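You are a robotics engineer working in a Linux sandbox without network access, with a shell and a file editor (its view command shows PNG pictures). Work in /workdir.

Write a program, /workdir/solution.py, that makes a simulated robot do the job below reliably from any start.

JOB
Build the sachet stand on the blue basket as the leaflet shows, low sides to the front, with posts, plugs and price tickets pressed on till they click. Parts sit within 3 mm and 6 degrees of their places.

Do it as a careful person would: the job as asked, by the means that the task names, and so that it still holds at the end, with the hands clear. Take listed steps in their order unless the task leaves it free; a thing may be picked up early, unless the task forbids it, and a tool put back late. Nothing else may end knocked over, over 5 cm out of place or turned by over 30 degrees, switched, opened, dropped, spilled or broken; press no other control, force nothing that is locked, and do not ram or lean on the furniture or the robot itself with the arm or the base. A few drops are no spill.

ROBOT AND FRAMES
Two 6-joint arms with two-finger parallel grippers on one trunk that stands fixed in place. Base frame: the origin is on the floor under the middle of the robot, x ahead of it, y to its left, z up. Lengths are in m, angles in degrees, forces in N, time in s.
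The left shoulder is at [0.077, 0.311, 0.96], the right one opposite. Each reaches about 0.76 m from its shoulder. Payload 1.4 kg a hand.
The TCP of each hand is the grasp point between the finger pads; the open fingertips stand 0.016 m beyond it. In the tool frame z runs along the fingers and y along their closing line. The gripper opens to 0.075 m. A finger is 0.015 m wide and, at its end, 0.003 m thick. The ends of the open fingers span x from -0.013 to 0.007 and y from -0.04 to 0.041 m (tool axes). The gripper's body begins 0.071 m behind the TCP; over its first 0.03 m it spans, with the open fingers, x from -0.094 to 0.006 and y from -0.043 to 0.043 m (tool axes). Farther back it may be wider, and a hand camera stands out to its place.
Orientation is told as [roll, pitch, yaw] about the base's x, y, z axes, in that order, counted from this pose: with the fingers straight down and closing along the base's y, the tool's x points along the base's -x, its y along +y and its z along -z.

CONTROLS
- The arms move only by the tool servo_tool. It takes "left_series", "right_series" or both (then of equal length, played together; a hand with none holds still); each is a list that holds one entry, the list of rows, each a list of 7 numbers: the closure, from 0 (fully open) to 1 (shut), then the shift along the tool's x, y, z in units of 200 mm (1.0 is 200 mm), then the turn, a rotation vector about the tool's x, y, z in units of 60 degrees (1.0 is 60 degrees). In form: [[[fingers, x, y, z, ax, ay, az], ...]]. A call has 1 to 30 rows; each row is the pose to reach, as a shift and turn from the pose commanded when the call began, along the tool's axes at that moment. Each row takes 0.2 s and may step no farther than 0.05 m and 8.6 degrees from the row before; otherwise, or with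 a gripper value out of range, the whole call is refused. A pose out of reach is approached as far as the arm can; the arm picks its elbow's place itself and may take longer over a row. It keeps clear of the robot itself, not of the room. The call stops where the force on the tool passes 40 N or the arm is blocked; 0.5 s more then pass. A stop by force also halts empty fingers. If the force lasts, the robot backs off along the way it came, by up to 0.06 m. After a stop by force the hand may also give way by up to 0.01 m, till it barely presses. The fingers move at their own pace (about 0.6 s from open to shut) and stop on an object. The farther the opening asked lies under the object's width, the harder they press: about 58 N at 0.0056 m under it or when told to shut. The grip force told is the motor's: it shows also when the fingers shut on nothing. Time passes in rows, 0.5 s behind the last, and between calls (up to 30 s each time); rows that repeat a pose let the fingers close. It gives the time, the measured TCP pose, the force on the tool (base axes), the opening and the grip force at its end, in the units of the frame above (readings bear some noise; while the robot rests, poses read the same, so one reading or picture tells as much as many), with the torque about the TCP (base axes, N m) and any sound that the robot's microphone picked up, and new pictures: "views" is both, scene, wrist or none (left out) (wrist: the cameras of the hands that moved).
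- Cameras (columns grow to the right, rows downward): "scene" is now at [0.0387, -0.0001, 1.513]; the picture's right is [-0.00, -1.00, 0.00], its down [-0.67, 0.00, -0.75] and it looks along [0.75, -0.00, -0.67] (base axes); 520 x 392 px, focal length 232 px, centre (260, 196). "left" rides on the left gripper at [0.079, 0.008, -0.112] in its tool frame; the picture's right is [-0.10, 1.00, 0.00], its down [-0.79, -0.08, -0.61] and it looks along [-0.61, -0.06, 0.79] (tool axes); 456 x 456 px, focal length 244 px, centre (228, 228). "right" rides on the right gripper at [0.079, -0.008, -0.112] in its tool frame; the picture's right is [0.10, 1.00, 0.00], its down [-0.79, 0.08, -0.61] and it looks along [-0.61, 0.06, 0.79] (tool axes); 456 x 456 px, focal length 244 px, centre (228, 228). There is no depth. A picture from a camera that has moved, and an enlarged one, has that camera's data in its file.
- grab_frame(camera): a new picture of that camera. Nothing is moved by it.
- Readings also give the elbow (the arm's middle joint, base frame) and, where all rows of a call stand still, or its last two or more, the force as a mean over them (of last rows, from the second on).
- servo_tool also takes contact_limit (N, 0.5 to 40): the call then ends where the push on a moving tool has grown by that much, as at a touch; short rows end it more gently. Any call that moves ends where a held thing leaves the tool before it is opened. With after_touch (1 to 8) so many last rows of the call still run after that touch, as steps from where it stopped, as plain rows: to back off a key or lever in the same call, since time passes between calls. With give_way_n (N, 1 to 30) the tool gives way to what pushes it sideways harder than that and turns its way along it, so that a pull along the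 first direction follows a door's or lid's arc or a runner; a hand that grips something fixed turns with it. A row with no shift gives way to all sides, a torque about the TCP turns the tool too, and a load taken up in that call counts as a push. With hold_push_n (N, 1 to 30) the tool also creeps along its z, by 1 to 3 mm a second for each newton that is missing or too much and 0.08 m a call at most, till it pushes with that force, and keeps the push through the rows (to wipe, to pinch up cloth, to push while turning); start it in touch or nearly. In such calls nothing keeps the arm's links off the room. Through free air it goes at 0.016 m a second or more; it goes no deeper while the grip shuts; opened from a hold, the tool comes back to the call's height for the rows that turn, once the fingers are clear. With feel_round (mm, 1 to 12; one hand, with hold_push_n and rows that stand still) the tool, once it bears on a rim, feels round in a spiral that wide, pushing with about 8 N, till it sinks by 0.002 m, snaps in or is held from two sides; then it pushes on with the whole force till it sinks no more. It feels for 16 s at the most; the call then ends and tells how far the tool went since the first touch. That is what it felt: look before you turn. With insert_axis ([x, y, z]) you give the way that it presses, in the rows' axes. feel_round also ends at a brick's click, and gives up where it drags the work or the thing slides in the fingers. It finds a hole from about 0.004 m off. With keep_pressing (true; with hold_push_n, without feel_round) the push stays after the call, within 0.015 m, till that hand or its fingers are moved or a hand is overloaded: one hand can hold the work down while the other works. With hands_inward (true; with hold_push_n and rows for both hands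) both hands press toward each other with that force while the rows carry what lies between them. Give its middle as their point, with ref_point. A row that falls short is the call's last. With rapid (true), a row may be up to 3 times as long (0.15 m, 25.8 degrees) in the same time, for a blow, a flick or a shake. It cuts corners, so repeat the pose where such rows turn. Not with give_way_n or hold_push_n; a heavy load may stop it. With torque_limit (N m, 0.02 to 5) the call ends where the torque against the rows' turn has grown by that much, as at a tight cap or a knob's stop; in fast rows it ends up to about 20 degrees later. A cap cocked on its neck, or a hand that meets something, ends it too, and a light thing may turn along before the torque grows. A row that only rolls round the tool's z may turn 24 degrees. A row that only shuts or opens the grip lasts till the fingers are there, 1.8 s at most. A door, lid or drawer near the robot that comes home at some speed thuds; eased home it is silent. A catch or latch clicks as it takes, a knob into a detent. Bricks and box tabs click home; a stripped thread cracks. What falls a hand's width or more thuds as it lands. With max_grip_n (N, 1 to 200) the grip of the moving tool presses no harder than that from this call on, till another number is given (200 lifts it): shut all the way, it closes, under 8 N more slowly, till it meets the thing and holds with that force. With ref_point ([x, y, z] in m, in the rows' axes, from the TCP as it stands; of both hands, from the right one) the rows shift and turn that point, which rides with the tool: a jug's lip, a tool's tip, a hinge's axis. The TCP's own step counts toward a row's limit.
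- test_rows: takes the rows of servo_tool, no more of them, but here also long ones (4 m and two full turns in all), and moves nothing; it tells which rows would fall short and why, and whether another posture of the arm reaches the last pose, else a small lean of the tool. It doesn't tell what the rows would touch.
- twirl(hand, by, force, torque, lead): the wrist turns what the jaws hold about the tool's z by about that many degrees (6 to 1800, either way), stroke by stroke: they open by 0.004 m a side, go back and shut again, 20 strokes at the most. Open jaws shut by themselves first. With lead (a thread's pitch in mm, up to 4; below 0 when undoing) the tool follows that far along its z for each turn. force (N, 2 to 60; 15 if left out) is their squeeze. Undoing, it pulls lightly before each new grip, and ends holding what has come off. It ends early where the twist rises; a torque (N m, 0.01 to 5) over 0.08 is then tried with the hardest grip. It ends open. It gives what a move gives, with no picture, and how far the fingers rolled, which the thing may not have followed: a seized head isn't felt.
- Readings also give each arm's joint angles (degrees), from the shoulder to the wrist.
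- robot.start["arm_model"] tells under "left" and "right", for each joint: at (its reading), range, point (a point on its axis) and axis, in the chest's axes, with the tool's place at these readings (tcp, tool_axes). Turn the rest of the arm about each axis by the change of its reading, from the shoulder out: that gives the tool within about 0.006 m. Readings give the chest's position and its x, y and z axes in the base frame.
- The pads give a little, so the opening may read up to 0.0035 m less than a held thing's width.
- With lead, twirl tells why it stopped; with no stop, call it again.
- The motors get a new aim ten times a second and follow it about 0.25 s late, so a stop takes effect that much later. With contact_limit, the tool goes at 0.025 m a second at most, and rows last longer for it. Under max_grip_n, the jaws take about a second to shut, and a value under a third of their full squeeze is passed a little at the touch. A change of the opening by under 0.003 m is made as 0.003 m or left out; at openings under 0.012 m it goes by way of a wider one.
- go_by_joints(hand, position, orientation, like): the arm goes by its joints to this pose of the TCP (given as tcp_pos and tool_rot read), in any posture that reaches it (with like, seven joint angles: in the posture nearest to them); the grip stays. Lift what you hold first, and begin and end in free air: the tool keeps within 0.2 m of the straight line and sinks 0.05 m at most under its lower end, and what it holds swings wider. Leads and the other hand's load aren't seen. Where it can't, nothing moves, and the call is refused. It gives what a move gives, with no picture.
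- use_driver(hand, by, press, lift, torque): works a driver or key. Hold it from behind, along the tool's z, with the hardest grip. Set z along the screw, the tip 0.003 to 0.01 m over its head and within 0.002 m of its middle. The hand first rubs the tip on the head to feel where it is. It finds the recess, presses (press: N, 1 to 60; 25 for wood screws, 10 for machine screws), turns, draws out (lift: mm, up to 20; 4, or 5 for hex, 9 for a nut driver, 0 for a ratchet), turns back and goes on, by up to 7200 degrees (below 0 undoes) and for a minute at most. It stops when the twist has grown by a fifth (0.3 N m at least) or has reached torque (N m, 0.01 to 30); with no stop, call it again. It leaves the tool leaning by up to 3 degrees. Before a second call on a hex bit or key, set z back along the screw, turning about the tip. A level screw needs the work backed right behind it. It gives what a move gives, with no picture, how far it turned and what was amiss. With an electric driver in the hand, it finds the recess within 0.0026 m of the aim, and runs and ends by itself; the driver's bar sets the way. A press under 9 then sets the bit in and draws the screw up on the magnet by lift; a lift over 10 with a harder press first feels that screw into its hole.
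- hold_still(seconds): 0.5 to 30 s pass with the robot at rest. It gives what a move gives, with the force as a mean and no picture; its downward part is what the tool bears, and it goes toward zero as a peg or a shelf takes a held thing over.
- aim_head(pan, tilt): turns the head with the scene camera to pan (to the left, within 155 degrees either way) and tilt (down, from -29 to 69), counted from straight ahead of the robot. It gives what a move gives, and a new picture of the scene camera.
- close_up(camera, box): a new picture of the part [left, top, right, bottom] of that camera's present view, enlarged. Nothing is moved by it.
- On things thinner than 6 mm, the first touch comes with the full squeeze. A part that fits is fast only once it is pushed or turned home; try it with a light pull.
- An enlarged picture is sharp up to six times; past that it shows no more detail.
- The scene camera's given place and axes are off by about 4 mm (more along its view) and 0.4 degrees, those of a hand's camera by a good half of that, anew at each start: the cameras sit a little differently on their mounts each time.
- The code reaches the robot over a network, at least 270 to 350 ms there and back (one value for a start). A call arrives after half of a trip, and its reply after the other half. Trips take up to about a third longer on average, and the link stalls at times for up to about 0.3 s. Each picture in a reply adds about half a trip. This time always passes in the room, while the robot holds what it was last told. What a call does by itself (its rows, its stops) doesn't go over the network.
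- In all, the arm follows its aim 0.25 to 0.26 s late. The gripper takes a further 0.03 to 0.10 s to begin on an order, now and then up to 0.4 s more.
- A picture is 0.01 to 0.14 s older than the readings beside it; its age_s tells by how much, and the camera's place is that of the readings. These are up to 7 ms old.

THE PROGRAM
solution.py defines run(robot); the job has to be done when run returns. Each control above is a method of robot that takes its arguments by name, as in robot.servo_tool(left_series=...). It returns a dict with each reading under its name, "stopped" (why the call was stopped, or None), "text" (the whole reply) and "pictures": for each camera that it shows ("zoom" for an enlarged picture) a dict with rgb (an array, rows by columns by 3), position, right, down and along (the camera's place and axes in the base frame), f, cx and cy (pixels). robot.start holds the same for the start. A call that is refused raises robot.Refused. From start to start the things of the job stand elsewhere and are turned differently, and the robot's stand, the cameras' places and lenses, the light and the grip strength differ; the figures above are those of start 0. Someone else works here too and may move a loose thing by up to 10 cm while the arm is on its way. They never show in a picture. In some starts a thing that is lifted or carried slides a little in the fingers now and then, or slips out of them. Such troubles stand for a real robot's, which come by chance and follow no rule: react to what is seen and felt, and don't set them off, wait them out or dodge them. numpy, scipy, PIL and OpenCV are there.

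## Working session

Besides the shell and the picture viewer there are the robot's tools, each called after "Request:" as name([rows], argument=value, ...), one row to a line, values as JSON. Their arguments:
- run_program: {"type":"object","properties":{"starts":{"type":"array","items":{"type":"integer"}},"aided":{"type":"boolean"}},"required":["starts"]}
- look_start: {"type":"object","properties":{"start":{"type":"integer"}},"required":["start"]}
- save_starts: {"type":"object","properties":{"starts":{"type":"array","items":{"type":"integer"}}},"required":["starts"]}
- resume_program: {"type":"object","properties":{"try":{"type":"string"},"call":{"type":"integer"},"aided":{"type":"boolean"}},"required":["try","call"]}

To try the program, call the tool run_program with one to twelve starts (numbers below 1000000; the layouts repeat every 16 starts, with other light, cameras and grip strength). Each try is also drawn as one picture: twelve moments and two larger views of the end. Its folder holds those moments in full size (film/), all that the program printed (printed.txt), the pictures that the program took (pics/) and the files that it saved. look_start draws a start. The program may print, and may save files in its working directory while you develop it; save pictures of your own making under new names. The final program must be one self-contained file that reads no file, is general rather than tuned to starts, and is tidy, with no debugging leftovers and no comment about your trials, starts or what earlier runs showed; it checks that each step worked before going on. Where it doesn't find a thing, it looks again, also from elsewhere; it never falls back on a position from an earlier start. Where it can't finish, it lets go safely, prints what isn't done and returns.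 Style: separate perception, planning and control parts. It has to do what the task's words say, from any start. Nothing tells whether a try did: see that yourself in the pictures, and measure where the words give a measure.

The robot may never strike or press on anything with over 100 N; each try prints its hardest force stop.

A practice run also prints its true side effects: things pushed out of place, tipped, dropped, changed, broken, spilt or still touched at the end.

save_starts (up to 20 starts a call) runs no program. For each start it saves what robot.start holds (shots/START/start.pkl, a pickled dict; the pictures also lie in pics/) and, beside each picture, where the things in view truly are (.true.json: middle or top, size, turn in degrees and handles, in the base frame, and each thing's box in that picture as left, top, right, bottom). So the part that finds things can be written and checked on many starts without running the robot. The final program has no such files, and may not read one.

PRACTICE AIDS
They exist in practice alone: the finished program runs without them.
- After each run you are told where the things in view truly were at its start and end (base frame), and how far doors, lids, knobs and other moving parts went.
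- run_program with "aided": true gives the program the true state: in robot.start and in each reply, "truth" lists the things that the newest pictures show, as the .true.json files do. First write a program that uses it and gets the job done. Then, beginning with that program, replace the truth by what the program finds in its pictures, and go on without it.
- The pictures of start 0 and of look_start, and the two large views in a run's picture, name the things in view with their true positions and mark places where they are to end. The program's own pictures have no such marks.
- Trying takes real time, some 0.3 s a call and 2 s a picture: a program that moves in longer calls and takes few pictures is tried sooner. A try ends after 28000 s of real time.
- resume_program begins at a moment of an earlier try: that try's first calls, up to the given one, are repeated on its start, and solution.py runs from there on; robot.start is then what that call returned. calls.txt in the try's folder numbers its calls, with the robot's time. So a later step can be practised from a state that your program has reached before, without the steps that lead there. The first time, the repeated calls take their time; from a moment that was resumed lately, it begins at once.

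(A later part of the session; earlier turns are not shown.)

Request:
run_program(starts=[101,102,103,104,105,106,107,108,109,110,111,112])

```text
start 101: the program ran to its end; ended at 1871 s after 782 calls; force stops 0; side effects: none; picture: runs/039_start101/film.png
truly, at the start (base frame, m): blue basket middle [0.607, -0.054, 0.762], turned -83.0 degrees; basket divider middle [0.507, -0.229, 0.774], turned -95.0 degrees; red basket middle [0.704, 0.257, 0.762], turned -76.0 degrees; basket divider middle [0.503, -0.269, 0.774], turned -95.0 degrees; green basket middle [0.671, -0.335, 0.762], turned -79.0 degrees; basket divider middle [0.499, -0.309, 0.774], turned -95.0 degrees; header sign middle [0.745, -0.036, 0.781], turned -83.0 degrees; blue price ticket middle [0.459, -0.139, 0.769], turned -93.0 degrees; blue post middle [0.447, 0.284, 0.788], turned -97.0 degrees; blue post middle [0.442, 0.244, 0.788], turned -97.0 degrees; blue post middle [0.437, 0.205, 0.788], turned -97.0 degrees; blue post middle [0.433, 0.165, 0.788], turned -97.0 degrees; red price ticket middle [0.466, -0.023, 0.769], turned -93.0 degrees; red post middle [0.49, 0.279, 0.788], turned -97.0 degrees; red post middle [0.486, 0.239, 0.788], turned -97.0 degrees; red post middle [0.481, 0.2, 0.788], turned -97.0 degrees
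truly, at the end (base frame, m): blue basket middle [0.603, -0.075, 0.762], turned -80.0 degrees; basket divider middle [0.604, -0.075, 0.97], turned -80.0 degrees; red basket middle [0.604, -0.074, 0.862], turned -80.0 degrees; basket divider middle [0.604, -0.074, 0.87], turned -80.0 degrees; green basket middle [0.604, -0.075, 0.962], turned -80.0 degrees; basket divider middle [0.603, -0.075, 0.77], turned -80.0 degrees; header sign middle [0.663, -0.064, 1.004], turned -80.0 degrees; blue price ticket middle [0.536, -0.041, 0.773], turned -80.0 degrees; blue post middle [0.527, 0.008, 0.812], turned -120.0 degrees; blue post middle [0.645, 0.029, 0.812], turned -119.0 degrees; blue post middle [0.561, -0.179, 0.812], turned -129.0 degrees; blue post middle [0.679, -0.157, 0.812], turned -128.0 degrees; red price ticket middle [0.536, -0.041, 0.873], turned -80.0 degrees; red post middle [0.527, 0.008, 0.912], turned -120.0 degrees; red post middle [0.645, 0.03, 0.912], turned -110.0 degrees; red post middle [0.562, -0.179, 0.912], turned -127.0 degrees
the stand is built

start 102: the program ran to its end; ended at 1919 s after 773 calls; force stops 0; side effects: none; picture: runs/039_start102/film.png
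truly, at the start (base frame, m): blue basket middle [0.637, -0.045, 0.762], turned -86.0 degrees; basket divider middle [0.49, -0.209, 0.774], turned -96.0 degrees; red basket middle [0.659, 0.215, 0.762], turned -94.0 degrees; basket divider middle [0.485, -0.249, 0.774], turned -96.0 degrees; green basket middle [0.676, -0.329, 0.762], turned -97.0 degrees; basket divider middle [0.481, -0.289, 0.774], turned -96.0 degrees; header sign middle [0.758, -0.05, 0.781], turned -90.0 degrees; blue price ticket middle [0.505, -0.12, 0.769], turned -81.0 degrees; blue post middle [0.462, 0.225, 0.788], turned -79.0 degrees; blue post middle [0.469, 0.186, 0.788], turned -79.0 degrees; blue post middle [0.476, 0.147, 0.788], turned -79.0 degrees; blue post middle [0.484, 0.107, 0.788], turned -79.0 degrees; red price ticket middle [0.486, -0.006, 0.769], turned -81.0 degrees; red post middle [0.505, 0.233, 0.788], turned -79.0 degrees; red post middle [0.512, 0.194, 0.788], turned -79.0 degrees; red post middle [0.52, 0.155, 0.788], turned -79.0 degrees
truly, at the end (base frame, m): blue basket middle [0.627, -0.065, 0.762], turned -92.0 degrees; basket divider middle [0.628, -0.065, 0.97], turned -92.0 degrees; red basket middle [0.628, -0.065, 0.862], turned -92.0 degrees; basket divider middle [0.628, -0.065, 0.87], turned -92.0 degrees; green basket middle [0.628, -0.065, 0.962], turned -92.0 degrees; basket divider middle [0.628, -0.065, 0.77], turned -92.0 degrees; header sign middle [0.688, -0.067, 1.004], turned -92.0 degrees; blue price ticket middle [0.569, -0.018, 0.773], turned -92.0 degrees; blue post middle [0.57, 0.032, 0.812], turned -102.0 degrees; blue post middle [0.564, -0.158, 0.812], turned -121.0 degrees; blue post middle [0.684, -0.162, 0.812],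 turned -113.0 degrees; red price ticket middle [0.569, -0.018, 0.873], turned -92.0 degrees; red post middle [0.571, 0.032, 0.912], turned -102.0 degrees; red post middle [0.691, 0.028, 0.912], turned -111.0 degrees; red post middle [0.565, -0.158, 0.912], turned -112.0 degrees; red post middle [0.685, -0.162, 0.912], turned -98.0 degrees
the stand is built

start 103: the program ran to its end; ended at 2119 s after 866 calls; force stops 0; side effects: none; picture: runs/039_start103/film.png
truly, at the start (base frame, m): blue basket middle [0.641, -0.074, 0.762], turned -88.0 degrees; basket divider middle [0.479, -0.179, 0.774], turned -88.0 degrees; red basket middle [0.72, 0.195, 0.762], turned -80.0 degrees; basket divider middle [0.48, -0.219, 0.774], turned -88.0 degrees; green basket middle [0.676, -0.368, 0.762], turned -72.0 degrees; basket divider middle [0.482, -0.259, 0.774], turned -88.0 degrees; header sign middle [0.757, -0.055, 0.781], turned -94.0 degrees; blue price ticket middle [0.473, -0.044, 0.769], turned -112.0 degrees; blue post middle [0.462, 0.282, 0.788], turned -88.0 degrees; blue post middle [0.464, 0.242, 0.788], turned -88.0 degrees; blue post middle [0.466, 0.202, 0.788], turned -88.0 degrees; blue post middle [0.467, 0.162, 0.788], turned -88.0 degrees; red price ticket middle [0.516, 0.063, 0.769], turned -112.0 degrees; red post middle [0.506, 0.283, 0.788], turned -88.0 degrees; red post middle [0.508, 0.243, 0.788], turned -88.0 degrees; red post middle [0.51, 0.204, 0.788], turned -88.0 degrees
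truly, at the end (base frame, m): blue basket middle [0.64, -0.059, 0.762], turned -85.0 degrees; basket divider middle [0.639, -0.058, 0.97], turned -85.0 degrees; red basket middle [0.64, -0.058, 0.862], turned -85.0 degrees; basket divider middle [0.641, -0.058, 0.87], turned -84.0 degrees; green basket middle [0.639, -0.058, 0.962], turned -85.0 degrees; basket divider middle [0.641, -0.059, 0.77], turned -85.0 degrees; header sign middle [0.699, -0.052, 1.004], turned -85.0 degrees; blue price ticket middle [0.576, -0.02, 0.773], turned -85.0 degrees; blue post middle [0.571, 0.03, 0.812], turned -110.0 degrees; blue post middle [0.691, 0.041, 0.812], turned -146.0 degrees; blue post middle [0.589, -0.159, 0.812], turned -125.0 degrees; blue post middle [0.708, -0.148, 0.812], turned -125.0 degrees; red price ticket middle [0.576, -0.019, 0.873], turned -85.0 degrees; red post middle [0.571, 0.031, 0.912], turned -104.0 degrees; red post middle [0.691, 0.042, 0.912], turned -125.0 degrees; red post middle [0.589, -0.159, 0.912], turned -125.0 degrees
no hand can take the white plug; looking again
no hand can take the white plug; looking again
no hand can take the white plug; looking again
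no hand can take the white plug; looking again
the stand is built

start 104: the program ran to its end; ended at 1925 s after 788 calls; force stops 0; side effects: none; picture: runs/039_start104/film.png
truly, at the start (base frame, m): blue basket middle [0.622, -0.044, 0.762], turned -86.0 degrees; basket divider middle [0.463, -0.231, 0.774], turned -96.0 degrees; red basket middle [0.706, 0.229, 0.762], turned -56.0 degrees; basket divider middle [0.459, -0.271, 0.774], turned -96.0 degrees; green basket middle [0.689, -0.31, 0.762], turned -92.0 degrees; basket divider middle [0.454, -0.31, 0.774], turned -96.0 degrees; header sign middle [0.74, -0.052, 0.781], turned -89.0 degrees; blue price ticket middle [0.471, -0.11, 0.769], turned -94.0 degrees; blue post middle [0.445, 0.284, 0.788], turned -84.0 degrees; blue post middle [0.449, 0.244, 0.788], turned -84.0 degrees; blue post middle [0.453, 0.204, 0.788], turned -84.0 degrees; blue post middle [0.457, 0.164, 0.788], turned -84.0 degrees; red price ticket middle [0.479, 0.006, 0.769], turned -94.0 degrees; red post middle [0.488, 0.288, 0.788], turned -84.0 degrees; red post middle [0.492, 0.248, 0.788], turned -84.0 degrees; red post middle [0.497, 0.209, 0.788], turned -84.0 degrees
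truly, at the end (base frame, m): blue basket middle [0.611, -0.065, 0.762], turned -88.0 degrees; basket divider middle [0.611, -0.064, 0.97], turned -88.0 degrees; red basket middle [0.612, -0.064, 0.862], turned -88.0 degrees; basket divider middle [0.612, -0.065, 0.87], turned -88.0 degrees; green basket middle [0.612, -0.064, 0.962], turned -88.0 degrees; basket divider middle [0.612, -0.065, 0.77], turned -88.0 degrees; header sign middle [0.671, -0.061, 1.004], turned -88.0 degrees; blue price ticket middle [0.55, -0.022, 0.773], turned -88.0 degrees; blue post middle [0.548, 0.028, 0.812], turned -113.0 degrees; blue post middle [0.555, -0.162, 0.812], turned -117.0 degrees; blue post middle [0.675, -0.157, 0.812], turned -117.0 degrees; red price ticket middle [0.55, -0.022, 0.873], turned -88.0 degrees; red post middle [0.548, 0.028, 0.912], turned -107.0 degrees; red post middle [0.668, 0.033, 0.912], turned -118.0 degrees; red post middle [0.555, -0.162, 0.912], turned -117.0 degrees; red post middle [0.675, -0.157, 0.912], turned -116.0 degrees
the stand is built

start 105: the program ran to its end; ended at 1984 s after 839 calls; force stops 0; side effects: none; picture: runs/039_start105/film.png
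truly, at the start (base frame, m): blue basket middle [0.622, -0.078, 0.762], turned -94.0 degrees; basket divider middle [0.509, -0.233, 0.774], turned -94.0 degrees; red basket middle [0.666, 0.203, 0.762], turned -90.0 degrees; basket divider middle [0.506, -0.273, 0.774], turned -94.0 degrees; green basket middle [0.695, -0.35, 0.762], turned -108.0 degrees; basket divider middle [0.503, -0.312, 0.774], turned -94.0 degrees; header sign middle [0.763, -0.076, 0.781], turned -82.0 degrees; blue price ticket middle [0.499, -0.082, 0.769], turned -74.0 degrees; blue post middle [0.473, 0.24, 0.788], turned -85.0 degrees; blue post middle [0.477, 0.2, 0.788], turned -85.0 degrees; blue post middle [0.48, 0.16, 0.788], turned -85.0 degrees; blue post middle [0.484, 0.121, 0.788], turned -85.0 degrees; red price ticket middle [0.467, 0.029, 0.769], turned -74.0 degrees; red post middle [0.517, 0.244, 0.788], turned -85.0 degrees; red post middle [0.52, 0.204, 0.788], turned -85.0 degrees; red post middle [0.524, 0.164, 0.788], turned -85.0 degrees
truly, at the end (base frame, m): blue basket middle [0.625, -0.07, 0.762], turned -94.0 degrees; basket divider middle [0.623, -0.069, 0.97], turned -94.0 degrees; red basket middle [0.625, -0.07, 0.862], turned -94.0 degrees; basket divider middle [0.624, -0.07, 0.87], turned -94.0 degrees; green basket middle [0.624, -0.069, 0.962], turned -94.0 degrees; basket divider middle [0.626, -0.07, 0.77], turned -95.0 degrees; header sign middle [0.684, -0.073, 1.004], turned -94.0 degrees; blue price ticket middle [0.569, -0.021, 0.773], turned -95.0 degrees; blue post middle [0.572, 0.029, 0.812], turned -99.0 degrees; blue post middle [0.692, 0.02, 0.812], turned -109.0 degrees; blue post middle [0.558, -0.16, 0.812], turned -124.0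 degrees; blue post middle [0.677, -0.169, 0.812], turned -124.0 degrees; red price ticket middle [0.568, -0.02, 0.873], turned -94.0 degrees; red post middle [0.572, 0.03, 0.912], turned -114.0 degrees; red post middle [0.692, 0.02, 0.912], turned -125.0 degrees; red post middle [0.557, -0.16, 0.912], turned -124.0 degrees
the stand is built

start 106: the program ran to its end; ended at 2031 s after 796 calls; force stops 0; side effects: none; picture: runs/039_start106/film.png
truly, at the start (base frame, m): blue basket middle [0.62, -0.071, 0.762], turned -89.0 degrees; basket divider middle [0.467, -0.243, 0.774], turned -92.0 degrees; red basket middle [0.682, 0.211, 0.762], turned -106.0 degrees; basket divider middle [0.465, -0.283, 0.774], turned -92.0 degrees; green basket middle [0.646, -0.35, 0.762], turned -93.0 degrees; basket divider middle [0.464, -0.323, 0.774], turned -92.0 degrees; header sign middle [0.789, -0.093, 0.781], turned -61.0 degrees; blue price ticket middle [0.46, -0.087, 0.769], turned -93.0 degrees; blue post middle [0.491, 0.224, 0.788], turned -99.0 degrees; blue post middle [0.484, 0.185, 0.788], turned -99.0 degrees; blue post middle [0.478, 0.145, 0.788], turned -99.0 degrees; blue post middle [0.472, 0.106, 0.788], turned -99.0 degrees; red price ticket middle [0.467, 0.029, 0.769], turned -93.0 degrees; red post middle [0.534, 0.217, 0.788], turned -99.0 degrees; red post middle [0.528, 0.178, 0.788], turned -99.0 degrees; red post middle [0.522, 0.138, 0.788], turned -99.0 degrees
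truly, at the end (base frame, m): blue basket middle [0.604, -0.097, 0.762], turned -101.0 degrees; basket divider middle [0.603, -0.096, 0.97], turned -101.0 degrees; red basket middle [0.604, -0.097, 0.862], turned -101.0 degrees; basket divider middle [0.604, -0.097, 0.87], turned -101.0 degrees; green basket middle [0.604, -0.097, 0.962], turned -101.0 degrees; basket divider middle [0.604, -0.098, 0.77], turned -101.0 degrees; header sign middle [0.663, -0.108, 1.004], turned -101.0 degrees; blue price ticket middle [0.553, -0.042, 0.773], turned -101.0 degrees; blue post middle [0.562, 0.007, 0.812], turned -130.0 degrees; blue post middle [0.68, -0.015, 0.812], turned -139.0 degrees; blue post middle [0.527, -0.18, 0.812], turned -150.0 degrees; blue post middle [0.645, -0.202, 0.812], turned -142.0 degrees; red price ticket middle [0.554, -0.042, 0.873], turned -101.0 degrees; red post middle [0.563, 0.007, 0.912], turned -131.0 degrees; red post middle [0.527, -0.18, 0.912], turned -142.0 degrees; red post middle [0.645, -0.202, 0.912], turned -142.0 degrees
no hand can take the yellow header; looking again
the stand is built

start 107: the program ran to its end; ended at 1926 s after 780 calls; force stops 0; side effects: none; picture: runs/039_start107/film.png
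truly, at the start (base frame, m): blue basket middle [0.609, -0.071, 0.762], turned -87.0 degrees; basket divider middle [0.476, -0.232, 0.774], turned -104.0 degrees; red basket middle [0.736, 0.209, 0.762], turned -104.0 degrees; basket divider middle [0.466, -0.27, 0.774], turned -104.0 degrees; green basket middle [0.678, -0.356, 0.762], turned -104.0 degrees; basket divider middle [0.457, -0.309, 0.774], turned -104.0 degrees; header sign middle [0.736, -0.07, 0.781], turned -91.0 degrees; blue price ticket middle [0.474, -0.104, 0.769], turned -83.0 degrees; blue post middle [0.488, 0.234, 0.788], turned -102.0 degrees; blue post middle [0.48, 0.195, 0.788], turned -102.0 degrees; blue post middle [0.472, 0.156, 0.788], turned -102.0 degrees; blue post middle [0.464, 0.117, 0.788], turned -102.0 degrees; red price ticket middle [0.459, 0.011, 0.769], turned -83.0 degrees; red post middle [0.531, 0.225, 0.788], turned -102.0 degrees; red post middle [0.523, 0.186, 0.788], turned -102.0 degrees; red post middle [0.515, 0.147, 0.788], turned -102.0 degrees
truly, at the end (base frame, m): blue basket middle [0.603, -0.065, 0.762], turned -91.0 degrees; basket divider middle [0.602, -0.063, 0.97], turned -91.0 degrees; red basket middle [0.603, -0.064, 0.862], turned -91.0 degrees; basket divider middle [0.603, -0.064, 0.87], turned -91.0 degrees; green basket middle [0.602, -0.064, 0.962], turned -91.0 degrees; basket divider middle [0.603, -0.065, 0.77], turned -91.0 degrees; header sign middle [0.662, -0.064, 1.004], turned -91.0 degrees; blue price ticket middle [0.544, -0.018, 0.773], turned -92.0 degrees; blue post middle [0.545, 0.032, 0.812], turned -120.0 degrees; blue post middle [0.665, 0.029, 0.812], turned -121.0 degrees; blue post middle [0.541, -0.158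, 0.812], turned -141.0 degrees; blue post middle [0.661, -0.161, 0.812], turned -141.0 degrees; red price ticket middle [0.543, -0.018, 0.873], turned -91.0 degrees; red post middle [0.544, 0.032, 0.912], turned -121.0 degrees; red post middle [0.664, 0.03, 0.912], turned -121.0 degrees; red post middle [0.541, -0.158, 0.912], turned -140.0 degrees
the green basket has slipped out of the right hand
stopped in row 4 (right hand): the held thing left the tool; the commanded pose is now the measured one; looking again
the stand is built

start 108: the program ran to its end; ended at 1966 s after 820 calls; force stops 0; side effects: none; picture: runs/039_start108/film.png
truly, at the start (base frame, m): blue basket middle [0.601, -0.056, 0.762], turned -93.0 degrees; basket divider middle [0.527, -0.209, 0.774], turned -93.0 degrees; red basket middle [0.72, 0.207, 0.762], turned -81.0 degrees; basket divider middle [0.525, -0.249, 0.774], turned -93.0 degrees; green basket middle [0.677, -0.363, 0.762], turned -93.0 degrees; basket divider middle [0.523, -0.289, 0.774], turned -93.0 degrees; header sign middle [0.782, -0.077, 0.781], turned -82.0 degrees; blue price ticket middle [0.449, -0.092, 0.769], turned -92.0 degrees; blue post middle [0.451, 0.221, 0.788], turned -77.0 degrees; blue post middle [0.46, 0.182, 0.788], turned -77.0 degrees; blue post middle [0.47, 0.143, 0.788], turned -77.0 degrees; blue post middle [0.479, 0.104, 0.788], turned -77.0 degrees; red price ticket middle [0.453, 0.023, 0.769], turned -92.0 degrees; red post middle [0.494, 0.231, 0.788], turned -77.0 degrees; red post middle [0.503, 0.192, 0.788], turned -77.0 degrees; red post middle [0.512, 0.153, 0.788], turned -77.0 degrees
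truly, at the end (base frame, m): blue basket middle [0.578, -0.042, 0.762], turned -85.0 degrees; basket divider middle [0.576, -0.043, 0.97], turned -85.0 degrees; red basket middle [0.577, -0.043, 0.862], turned -85.0 degrees; basket divider middle [0.578, -0.043, 0.87], turned -85.0 degrees; green basket middle [0.577, -0.043, 0.962], turned -85.0 degrees; basket divider middle [0.578, -0.042, 0.77], turned -85.0 degrees; header sign middle [0.782, -0.077, 0.781], turned -82.0 degrees; blue price ticket middle [0.514, -0.003, 0.773], turned -85.0 degrees; blue post middle [0.51, 0.047, 0.812], turned -96.0 degrees; blue post middle [0.629, 0.058, 0.812], turned -95.0 degrees; blue post middle [0.526, -0.142, 0.812], turned -96.0 degrees; blue post middle [0.646, -0.132, 0.812], turned -95.0 degrees; red price ticket middle [0.513, -0.003, 0.873], turned -85.0 degrees; red post middle [0.509, 0.047, 0.912], turned -85.0 degrees; red post middle [0.629, 0.057, 0.912], turned -98.0 degrees; red post middle [0.526, -0.143, 0.912], turned -95.0 degrees
no hand can take the yellow header; looking again
no hand can take the yellow header; looking again
no hand can take the yellow header; looking again
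no hand can take the yellow header; looking again
no hand can take the yellow header; looking again
no hand can take the yellow header; looking again
no hand can take the yellow header; looking again
cannot go on: no hand can take the yellow header
not done: yellow header on the green basket

start 109: the program ran to its end; ended at 1854 s after 762 calls; force stops 0; side effects: none; picture: runs/039_start109/film.png
truly, at the start (base frame, m): blue basket middle [0.643, -0.043, 0.762], turned -94.0 degrees; basket divider middle [0.514, -0.223, 0.774], turned -65.0 degrees; red basket middle [0.712, 0.222, 0.762], turned -72.0 degrees; basket divider middle [0.531, -0.26, 0.774], turned -65.0 degrees; green basket middle [0.701, -0.354, 0.762], turned -87.0 degrees; basket divider middle [0.548, -0.296, 0.774], turned -65.0 degrees; header sign middle [0.763, -0.063, 0.781], turned -89.0 degrees; blue price ticket middle [0.474, -0.092, 0.769], turned -110.0 degrees; blue post middle [0.428, 0.204, 0.788], turned -66.0 degrees; blue post middle [0.444, 0.167, 0.788], turned -66.0 degrees; blue post middle [0.46, 0.13, 0.788], turned -66.0 degrees; blue post middle [0.476, 0.094, 0.788], turned -66.0 degrees; red price ticket middle [0.513, 0.018, 0.769], turned -110.0 degrees; red post middle [0.468, 0.221, 0.788], turned -66.0 degrees; red post middle [0.484, 0.185, 0.788], turned -66.0 degrees; red post middle [0.5, 0.148, 0.788], turned -66.0 degrees
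truly, at the end (base frame, m): blue basket middle [0.641, -0.033, 0.762], turned -90.0 degrees; basket divider middle [0.64, -0.034, 0.97], turned -90.0 degrees; red basket middle [0.641, -0.033, 0.862], turned -90.0 degrees; basket divider middle [0.641, -0.034, 0.87], turned -90.0 degrees; green basket middle [0.641, -0.034, 0.962], turned -90.0 degrees; basket divider middle [0.641, -0.033, 0.77], turned -90.0 degrees; header sign middle [0.701, -0.034, 1.004], turned -90.0 degrees; blue price ticket middle [0.581, 0.012, 0.773], turned -90.0 degrees; blue post middle [0.581, 0.062, 0.812], turned -69.0 degrees; blue post middle [0.58, -0.128, 0.812], turned -89.0 degrees; blue post middle [0.7, -0.128, 0.812], turned -90.0 degrees; red price ticket middle [0.581, 0.012, 0.873], turned -90.0 degrees; red post middle [0.581, 0.062, 0.912], turned -71.0 degrees; red post middle [0.701, 0.061, 0.912], turned -109.0 degrees; red post middle [0.58, -0.128, 0.912], turned -90.0 degrees; red post middle [0.7, -0.129, 0.912], turned -87.0 degrees
the stand is built

start 110: the program ran to its end; ended at 1976 s after 819 calls; force stops 0; side effects: none; picture: runs/039_start110/film.png
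truly, at the start (base frame, m): blue basket middle [0.617, -0.063, 0.762], turned -78.0 degrees; basket divider middle [0.491, -0.244, 0.774], turned -95.0 degrees; red basket middle [0.698, 0.215, 0.762], turned -101.0 degrees; basket divider middle [0.488, -0.284, 0.774], turned -95.0 degrees; green basket middle [0.672, -0.355, 0.762], turned -96.0 degrees; basket divider middle [0.484, -0.324, 0.774], turned -95.0 degrees; header sign middle [0.771, -0.046, 0.781], turned -88.0 degrees; blue price ticket middle [0.467, -0.076, 0.769], turned -94.0 degrees; blue post middle [0.487, 0.252, 0.788], turned -111.0 degrees; blue post middle [0.473, 0.215, 0.788], turned -111.0 degrees; blue post middle [0.459, 0.178, 0.788], turned -111.0 degrees; blue post middle [0.445, 0.14, 0.788], turned -111.0 degrees; red price ticket middle [0.475, 0.04, 0.769], turned -94.0 degrees; red post middle [0.528, 0.237, 0.788], turned -111.0 degrees; red post middle [0.514, 0.199, 0.788], turned -111.0 degrees; red post middle [0.5, 0.162, 0.788], turned -111.0 degrees
truly, at the end (base frame, m): blue basket middle [0.617, -0.042, 0.762], turned -71.0 degrees; basket divider middle [0.615, -0.041, 0.97], turned -71.0 degrees; red basket middle [0.617, -0.041, 0.862], turned -71.0 degrees; basket divider middle [0.616, -0.041, 0.87], turned -71.0 degrees; green basket middle [0.616, -0.041, 0.962], turned -71.0 degrees; basket divider middle [0.617, -0.042, 0.77], turned -71.0 degrees; header sign middle [0.673, -0.022, 1.004], turned -71.0 degrees; blue price ticket middle [0.545, -0.018, 0.773], turned -71.0 degrees; blue post middle [0.529, 0.029, 0.812], turned -126.0 degrees; blue post middle [0.643, 0.068, 0.812], turned -111.0 degrees; blue post middle [0.591, -0.151, 0.812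], turned -141.0 degrees; blue post middle [0.704, -0.112, 0.812], turned -141.0 degrees; red price ticket middle [0.545, -0.018, 0.873], turned -71.0 degrees; red post middle [0.529, 0.029, 0.912], turned -121.0 degrees; red post middle [0.643, 0.068, 0.912], turned -122.0 degrees; red post middle [0.59, -0.15, 0.912], turned -142.0 degrees
the stand is built

start 111: the program ran to its end; ended at 1937 s after 779 calls; force stops 0; side effects: none; picture: runs/039_start111/film.png
truly, at the start (base frame, m): blue basket middle [0.621, -0.076, 0.762], turned -87.0 degrees; basket divider middle [0.473, -0.218, 0.774], turned -100.0 degrees; red basket middle [0.709, 0.244, 0.762], turned -102.0 degrees; basket divider middle [0.466, -0.257, 0.774], turned -100.0 degrees; green basket middle [0.66, -0.358, 0.762], turned -101.0 degrees; basket divider middle [0.46, -0.297, 0.774], turned -100.0 degrees; header sign middle [0.776, -0.077, 0.781], turned -108.0 degrees; blue price ticket middle [0.459, -0.124, 0.769], turned -99.0 degrees; blue post middle [0.507, 0.23, 0.788], turned -117.0 degrees; blue post middle [0.489, 0.194, 0.788], turned -117.0 degrees; blue post middle [0.471, 0.158, 0.788], turned -117.0 degrees; blue post middle [0.453, 0.123, 0.788], turned -117.0 degrees; red price ticket middle [0.477, -0.009, 0.769], turned -99.0 degrees; red post middle [0.546, 0.21, 0.788], turned -117.0 degrees; red post middle [0.528, 0.174, 0.788], turned -117.0 degrees; red post middle [0.51, 0.139, 0.788], turned -117.0 degrees
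truly, at the end (base frame, m): blue basket middle [0.627, -0.065, 0.762], turned -84.0 degrees; basket divider middle [0.626, -0.063, 0.97], turned -84.0 degrees; red basket middle [0.627, -0.064, 0.862], turned -84.0 degrees; basket divider middle [0.627, -0.064, 0.87], turned -84.0 degrees; green basket middle [0.626, -0.064, 0.962], turned -84.0 degrees; basket divider middle [0.628, -0.065, 0.77], turned -84.0 degrees; header sign middle [0.685, -0.057, 1.004], turned -84.0 degrees; blue price ticket middle [0.563, -0.026, 0.773], turned -84.0 degrees; blue post middle [0.558, 0.024, 0.812], turned -132.0 degrees; blue post middle [0.577, -0.165, 0.812], turned -144.0 degrees; blue post middle [0.696, -0.153, 0.812], turned -144.0 degrees; red price ticket middle [0.562, -0.025, 0.873], turned -84.0 degrees; red post middle [0.557, 0.024, 0.912], turned -134.0 degrees; red post middle [0.677, 0.036, 0.912], turned -125.0 degrees; red post middle [0.576, -0.165, 0.912], turned -144.0 degrees; red post middle [0.696, -0.153, 0.912], turned -147.0 degrees
the stand is built

start 112: the program ran to its end; ended at 2014 s after 798 calls; force stops 0; side effects: none; picture: runs/039_start112/film.png
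truly, at the start (base frame, m): blue basket middle [0.635, -0.045, 0.762], turned -97.0 degrees; basket divider middle [0.529, -0.216, 0.774], turned -94.0 degrees; red basket middle [0.733, 0.218, 0.762], turned -117.0 degrees; green basket middle [0.692, -0.35, 0.762], turned -92.0 degrees; basket divider middle [0.523, -0.296, 0.774], turned -94.0 degrees; header sign middle [0.769, -0.043, 0.781], turned -90.0 degrees; blue price ticket middle [0.491, -0.106, 0.769], turned -96.0 degrees; blue post middle [0.488, 0.304, 0.788], turned -87.0 degrees; blue post middle [0.49, 0.264, 0.788], turned -87.0 degrees; blue post middle [0.492, 0.224, 0.788], turned -87.0 degrees; blue post middle [0.494, 0.184, 0.788], turned -87.0 degrees; red price ticket middle [0.503, 0.01, 0.769], turned -96.0 degrees; red post middle [0.532, 0.306, 0.788], turned -87.0 degrees; red post middle [0.534, 0.266, 0.788], turned -87.0 degrees; red post middle [0.536, 0.226, 0.788], turned -87.0 degrees; red post middle [0.538, 0.186, 0.788], turned -87.0 degrees
truly, at the end (base frame, m): blue basket middle [0.632, -0.04, 0.762], turned -100.0 degrees; basket divider middle [0.631, -0.039, 0.97], turned -100.0 degrees; red basket middle [0.632, -0.04, 0.862], turned -100.0 degrees; basket divider middle [0.632, -0.04, 0.87], turned -100.0 degrees; green basket middle [0.631, -0.039, 0.962], turned -100.0 degrees; basket divider middle [0.632, -0.041, 0.77], turned -100.0 degrees; header sign middle [0.69, -0.049, 1.004], turned -100.0 degrees; blue price ticket middle [0.58, 0.014, 0.773], turned -99.0 degrees; blue post middle [0.589, 0.063, 0.812], turned -115.0 degrees; blue post middle [0.557, -0.124, 0.812], turned -120.0 degrees; blue post middle [0.675, -0.144, 0.812], turned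 -130.0 degrees; red price ticket middle [0.58, 0.015, 0.873], turned -100.0 degrees; red post middle [0.589, 0.064, 0.912], turned -120.0 degrees; red post middle [0.556, -0.123, 0.912], turned -119.0 degrees; red post middle [0.675, -0.144, 0.912], turned -119.0 degrees; green price ticket middle [0.58, 0.015, 0.974], turned -100.0 degrees
the stand is built
```

```bash
cd /workdir && ls && cmp solution.py bak/final_039.py && echo same
```

```text
bak
build.py
dev.py
exp
ln.sh
mont.py
pics
py
runs
shots
show.sh
solution.py
src
start0
tools.py
tri.sh
same
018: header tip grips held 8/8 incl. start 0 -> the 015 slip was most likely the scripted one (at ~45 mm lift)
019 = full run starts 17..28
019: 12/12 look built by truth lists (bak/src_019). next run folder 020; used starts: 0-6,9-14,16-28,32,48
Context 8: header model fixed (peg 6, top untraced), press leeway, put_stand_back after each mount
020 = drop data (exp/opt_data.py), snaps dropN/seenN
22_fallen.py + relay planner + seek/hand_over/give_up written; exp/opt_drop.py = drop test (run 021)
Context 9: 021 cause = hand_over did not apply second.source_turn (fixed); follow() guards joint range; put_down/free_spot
022 = aided drop test 0,6,9,11 after fix (no force stops); next folder 023
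```

```bash
cd /workdir && ls -d runs/039* 2>/dev/null | head -20; ls runs 2>/dev/null | tail -20; cat mont.py
```

```text
runs/039_start101
runs/039_start102
runs/039_start103
runs/039_start104
runs/039_start105
runs/039_start106
runs/039_start107
runs/039_start108
runs/039_start109
runs/039_start110
runs/039_start111
runs/039_start112
036_start94
036_start95
036_start96
036_start97
036_start98
036_start99
037_start81
038_start77
039_start101
039_start102
039_start103
039_start104
039_start105
039_start106
039_start107
039_start108
039_start109
039_start110
039_start111
039_start112
import sys,cv2,numpy as np
def mont(files,out,cols=2,scale=1.0):
    ims=[cv2.imread(f) for f in files]
    h=max(i.shape[0] for i in ims); w=max(i.shape[1] for i in ims)
    P=[]
    for f,i in zip(files,ims):
        c=np.zeros((h,w,3),np.uint8); c[:i.shape[0],:i.shape[1]]=i
        if scale!=1: c=cv2.resize(c,None,fx=scale,fy=scale,interpolation=cv2.INTER_CUBIC if scale>1 else cv2.INTER_AREA)
        cv2.putText(c,f.split('/')[-1][:-4],(3,12),0,0.4,(255,0,255),1)
        P.append(c)
    while len(P)%cols: P.append(np.zeros_like(P[0]))
    cv2.imwrite(out,np.vstack([np.hstack(P[r:r+cols]) for r in range(0,len(P),cols)]))
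if __name__=='__main__':
    mont(sys.argv[4:],sys.argv[1],int(sys.argv[2]),float(sys.argv[3]))
```

```bash
cd /workdir && ls runs/039_start101 runs/039_start101/film | head -40; ls runs/039_start101/pics | tail -5; ls runs/039_start108/pics | tail -5
```

```text
runs/039_start101:
calls.txt
film
film.png
pics
printed.txt
solution.py

runs/039_start101/film:
00_0s.png
01_68s.png
02_128s.png
03_182s.png
04_301s.png
05_469s.png
06_733s.png
07_956s.png
08_1188s.png
09_1387s.png
10_1712s.png
11_1871s.png
842_zoom.png
843_zoom.json
843_zoom.png
844_zoom.json
844_zoom.png
880_zoom.png
881_zoom.json
881_zoom.png
882_zoom.json
882_zoom.png
```

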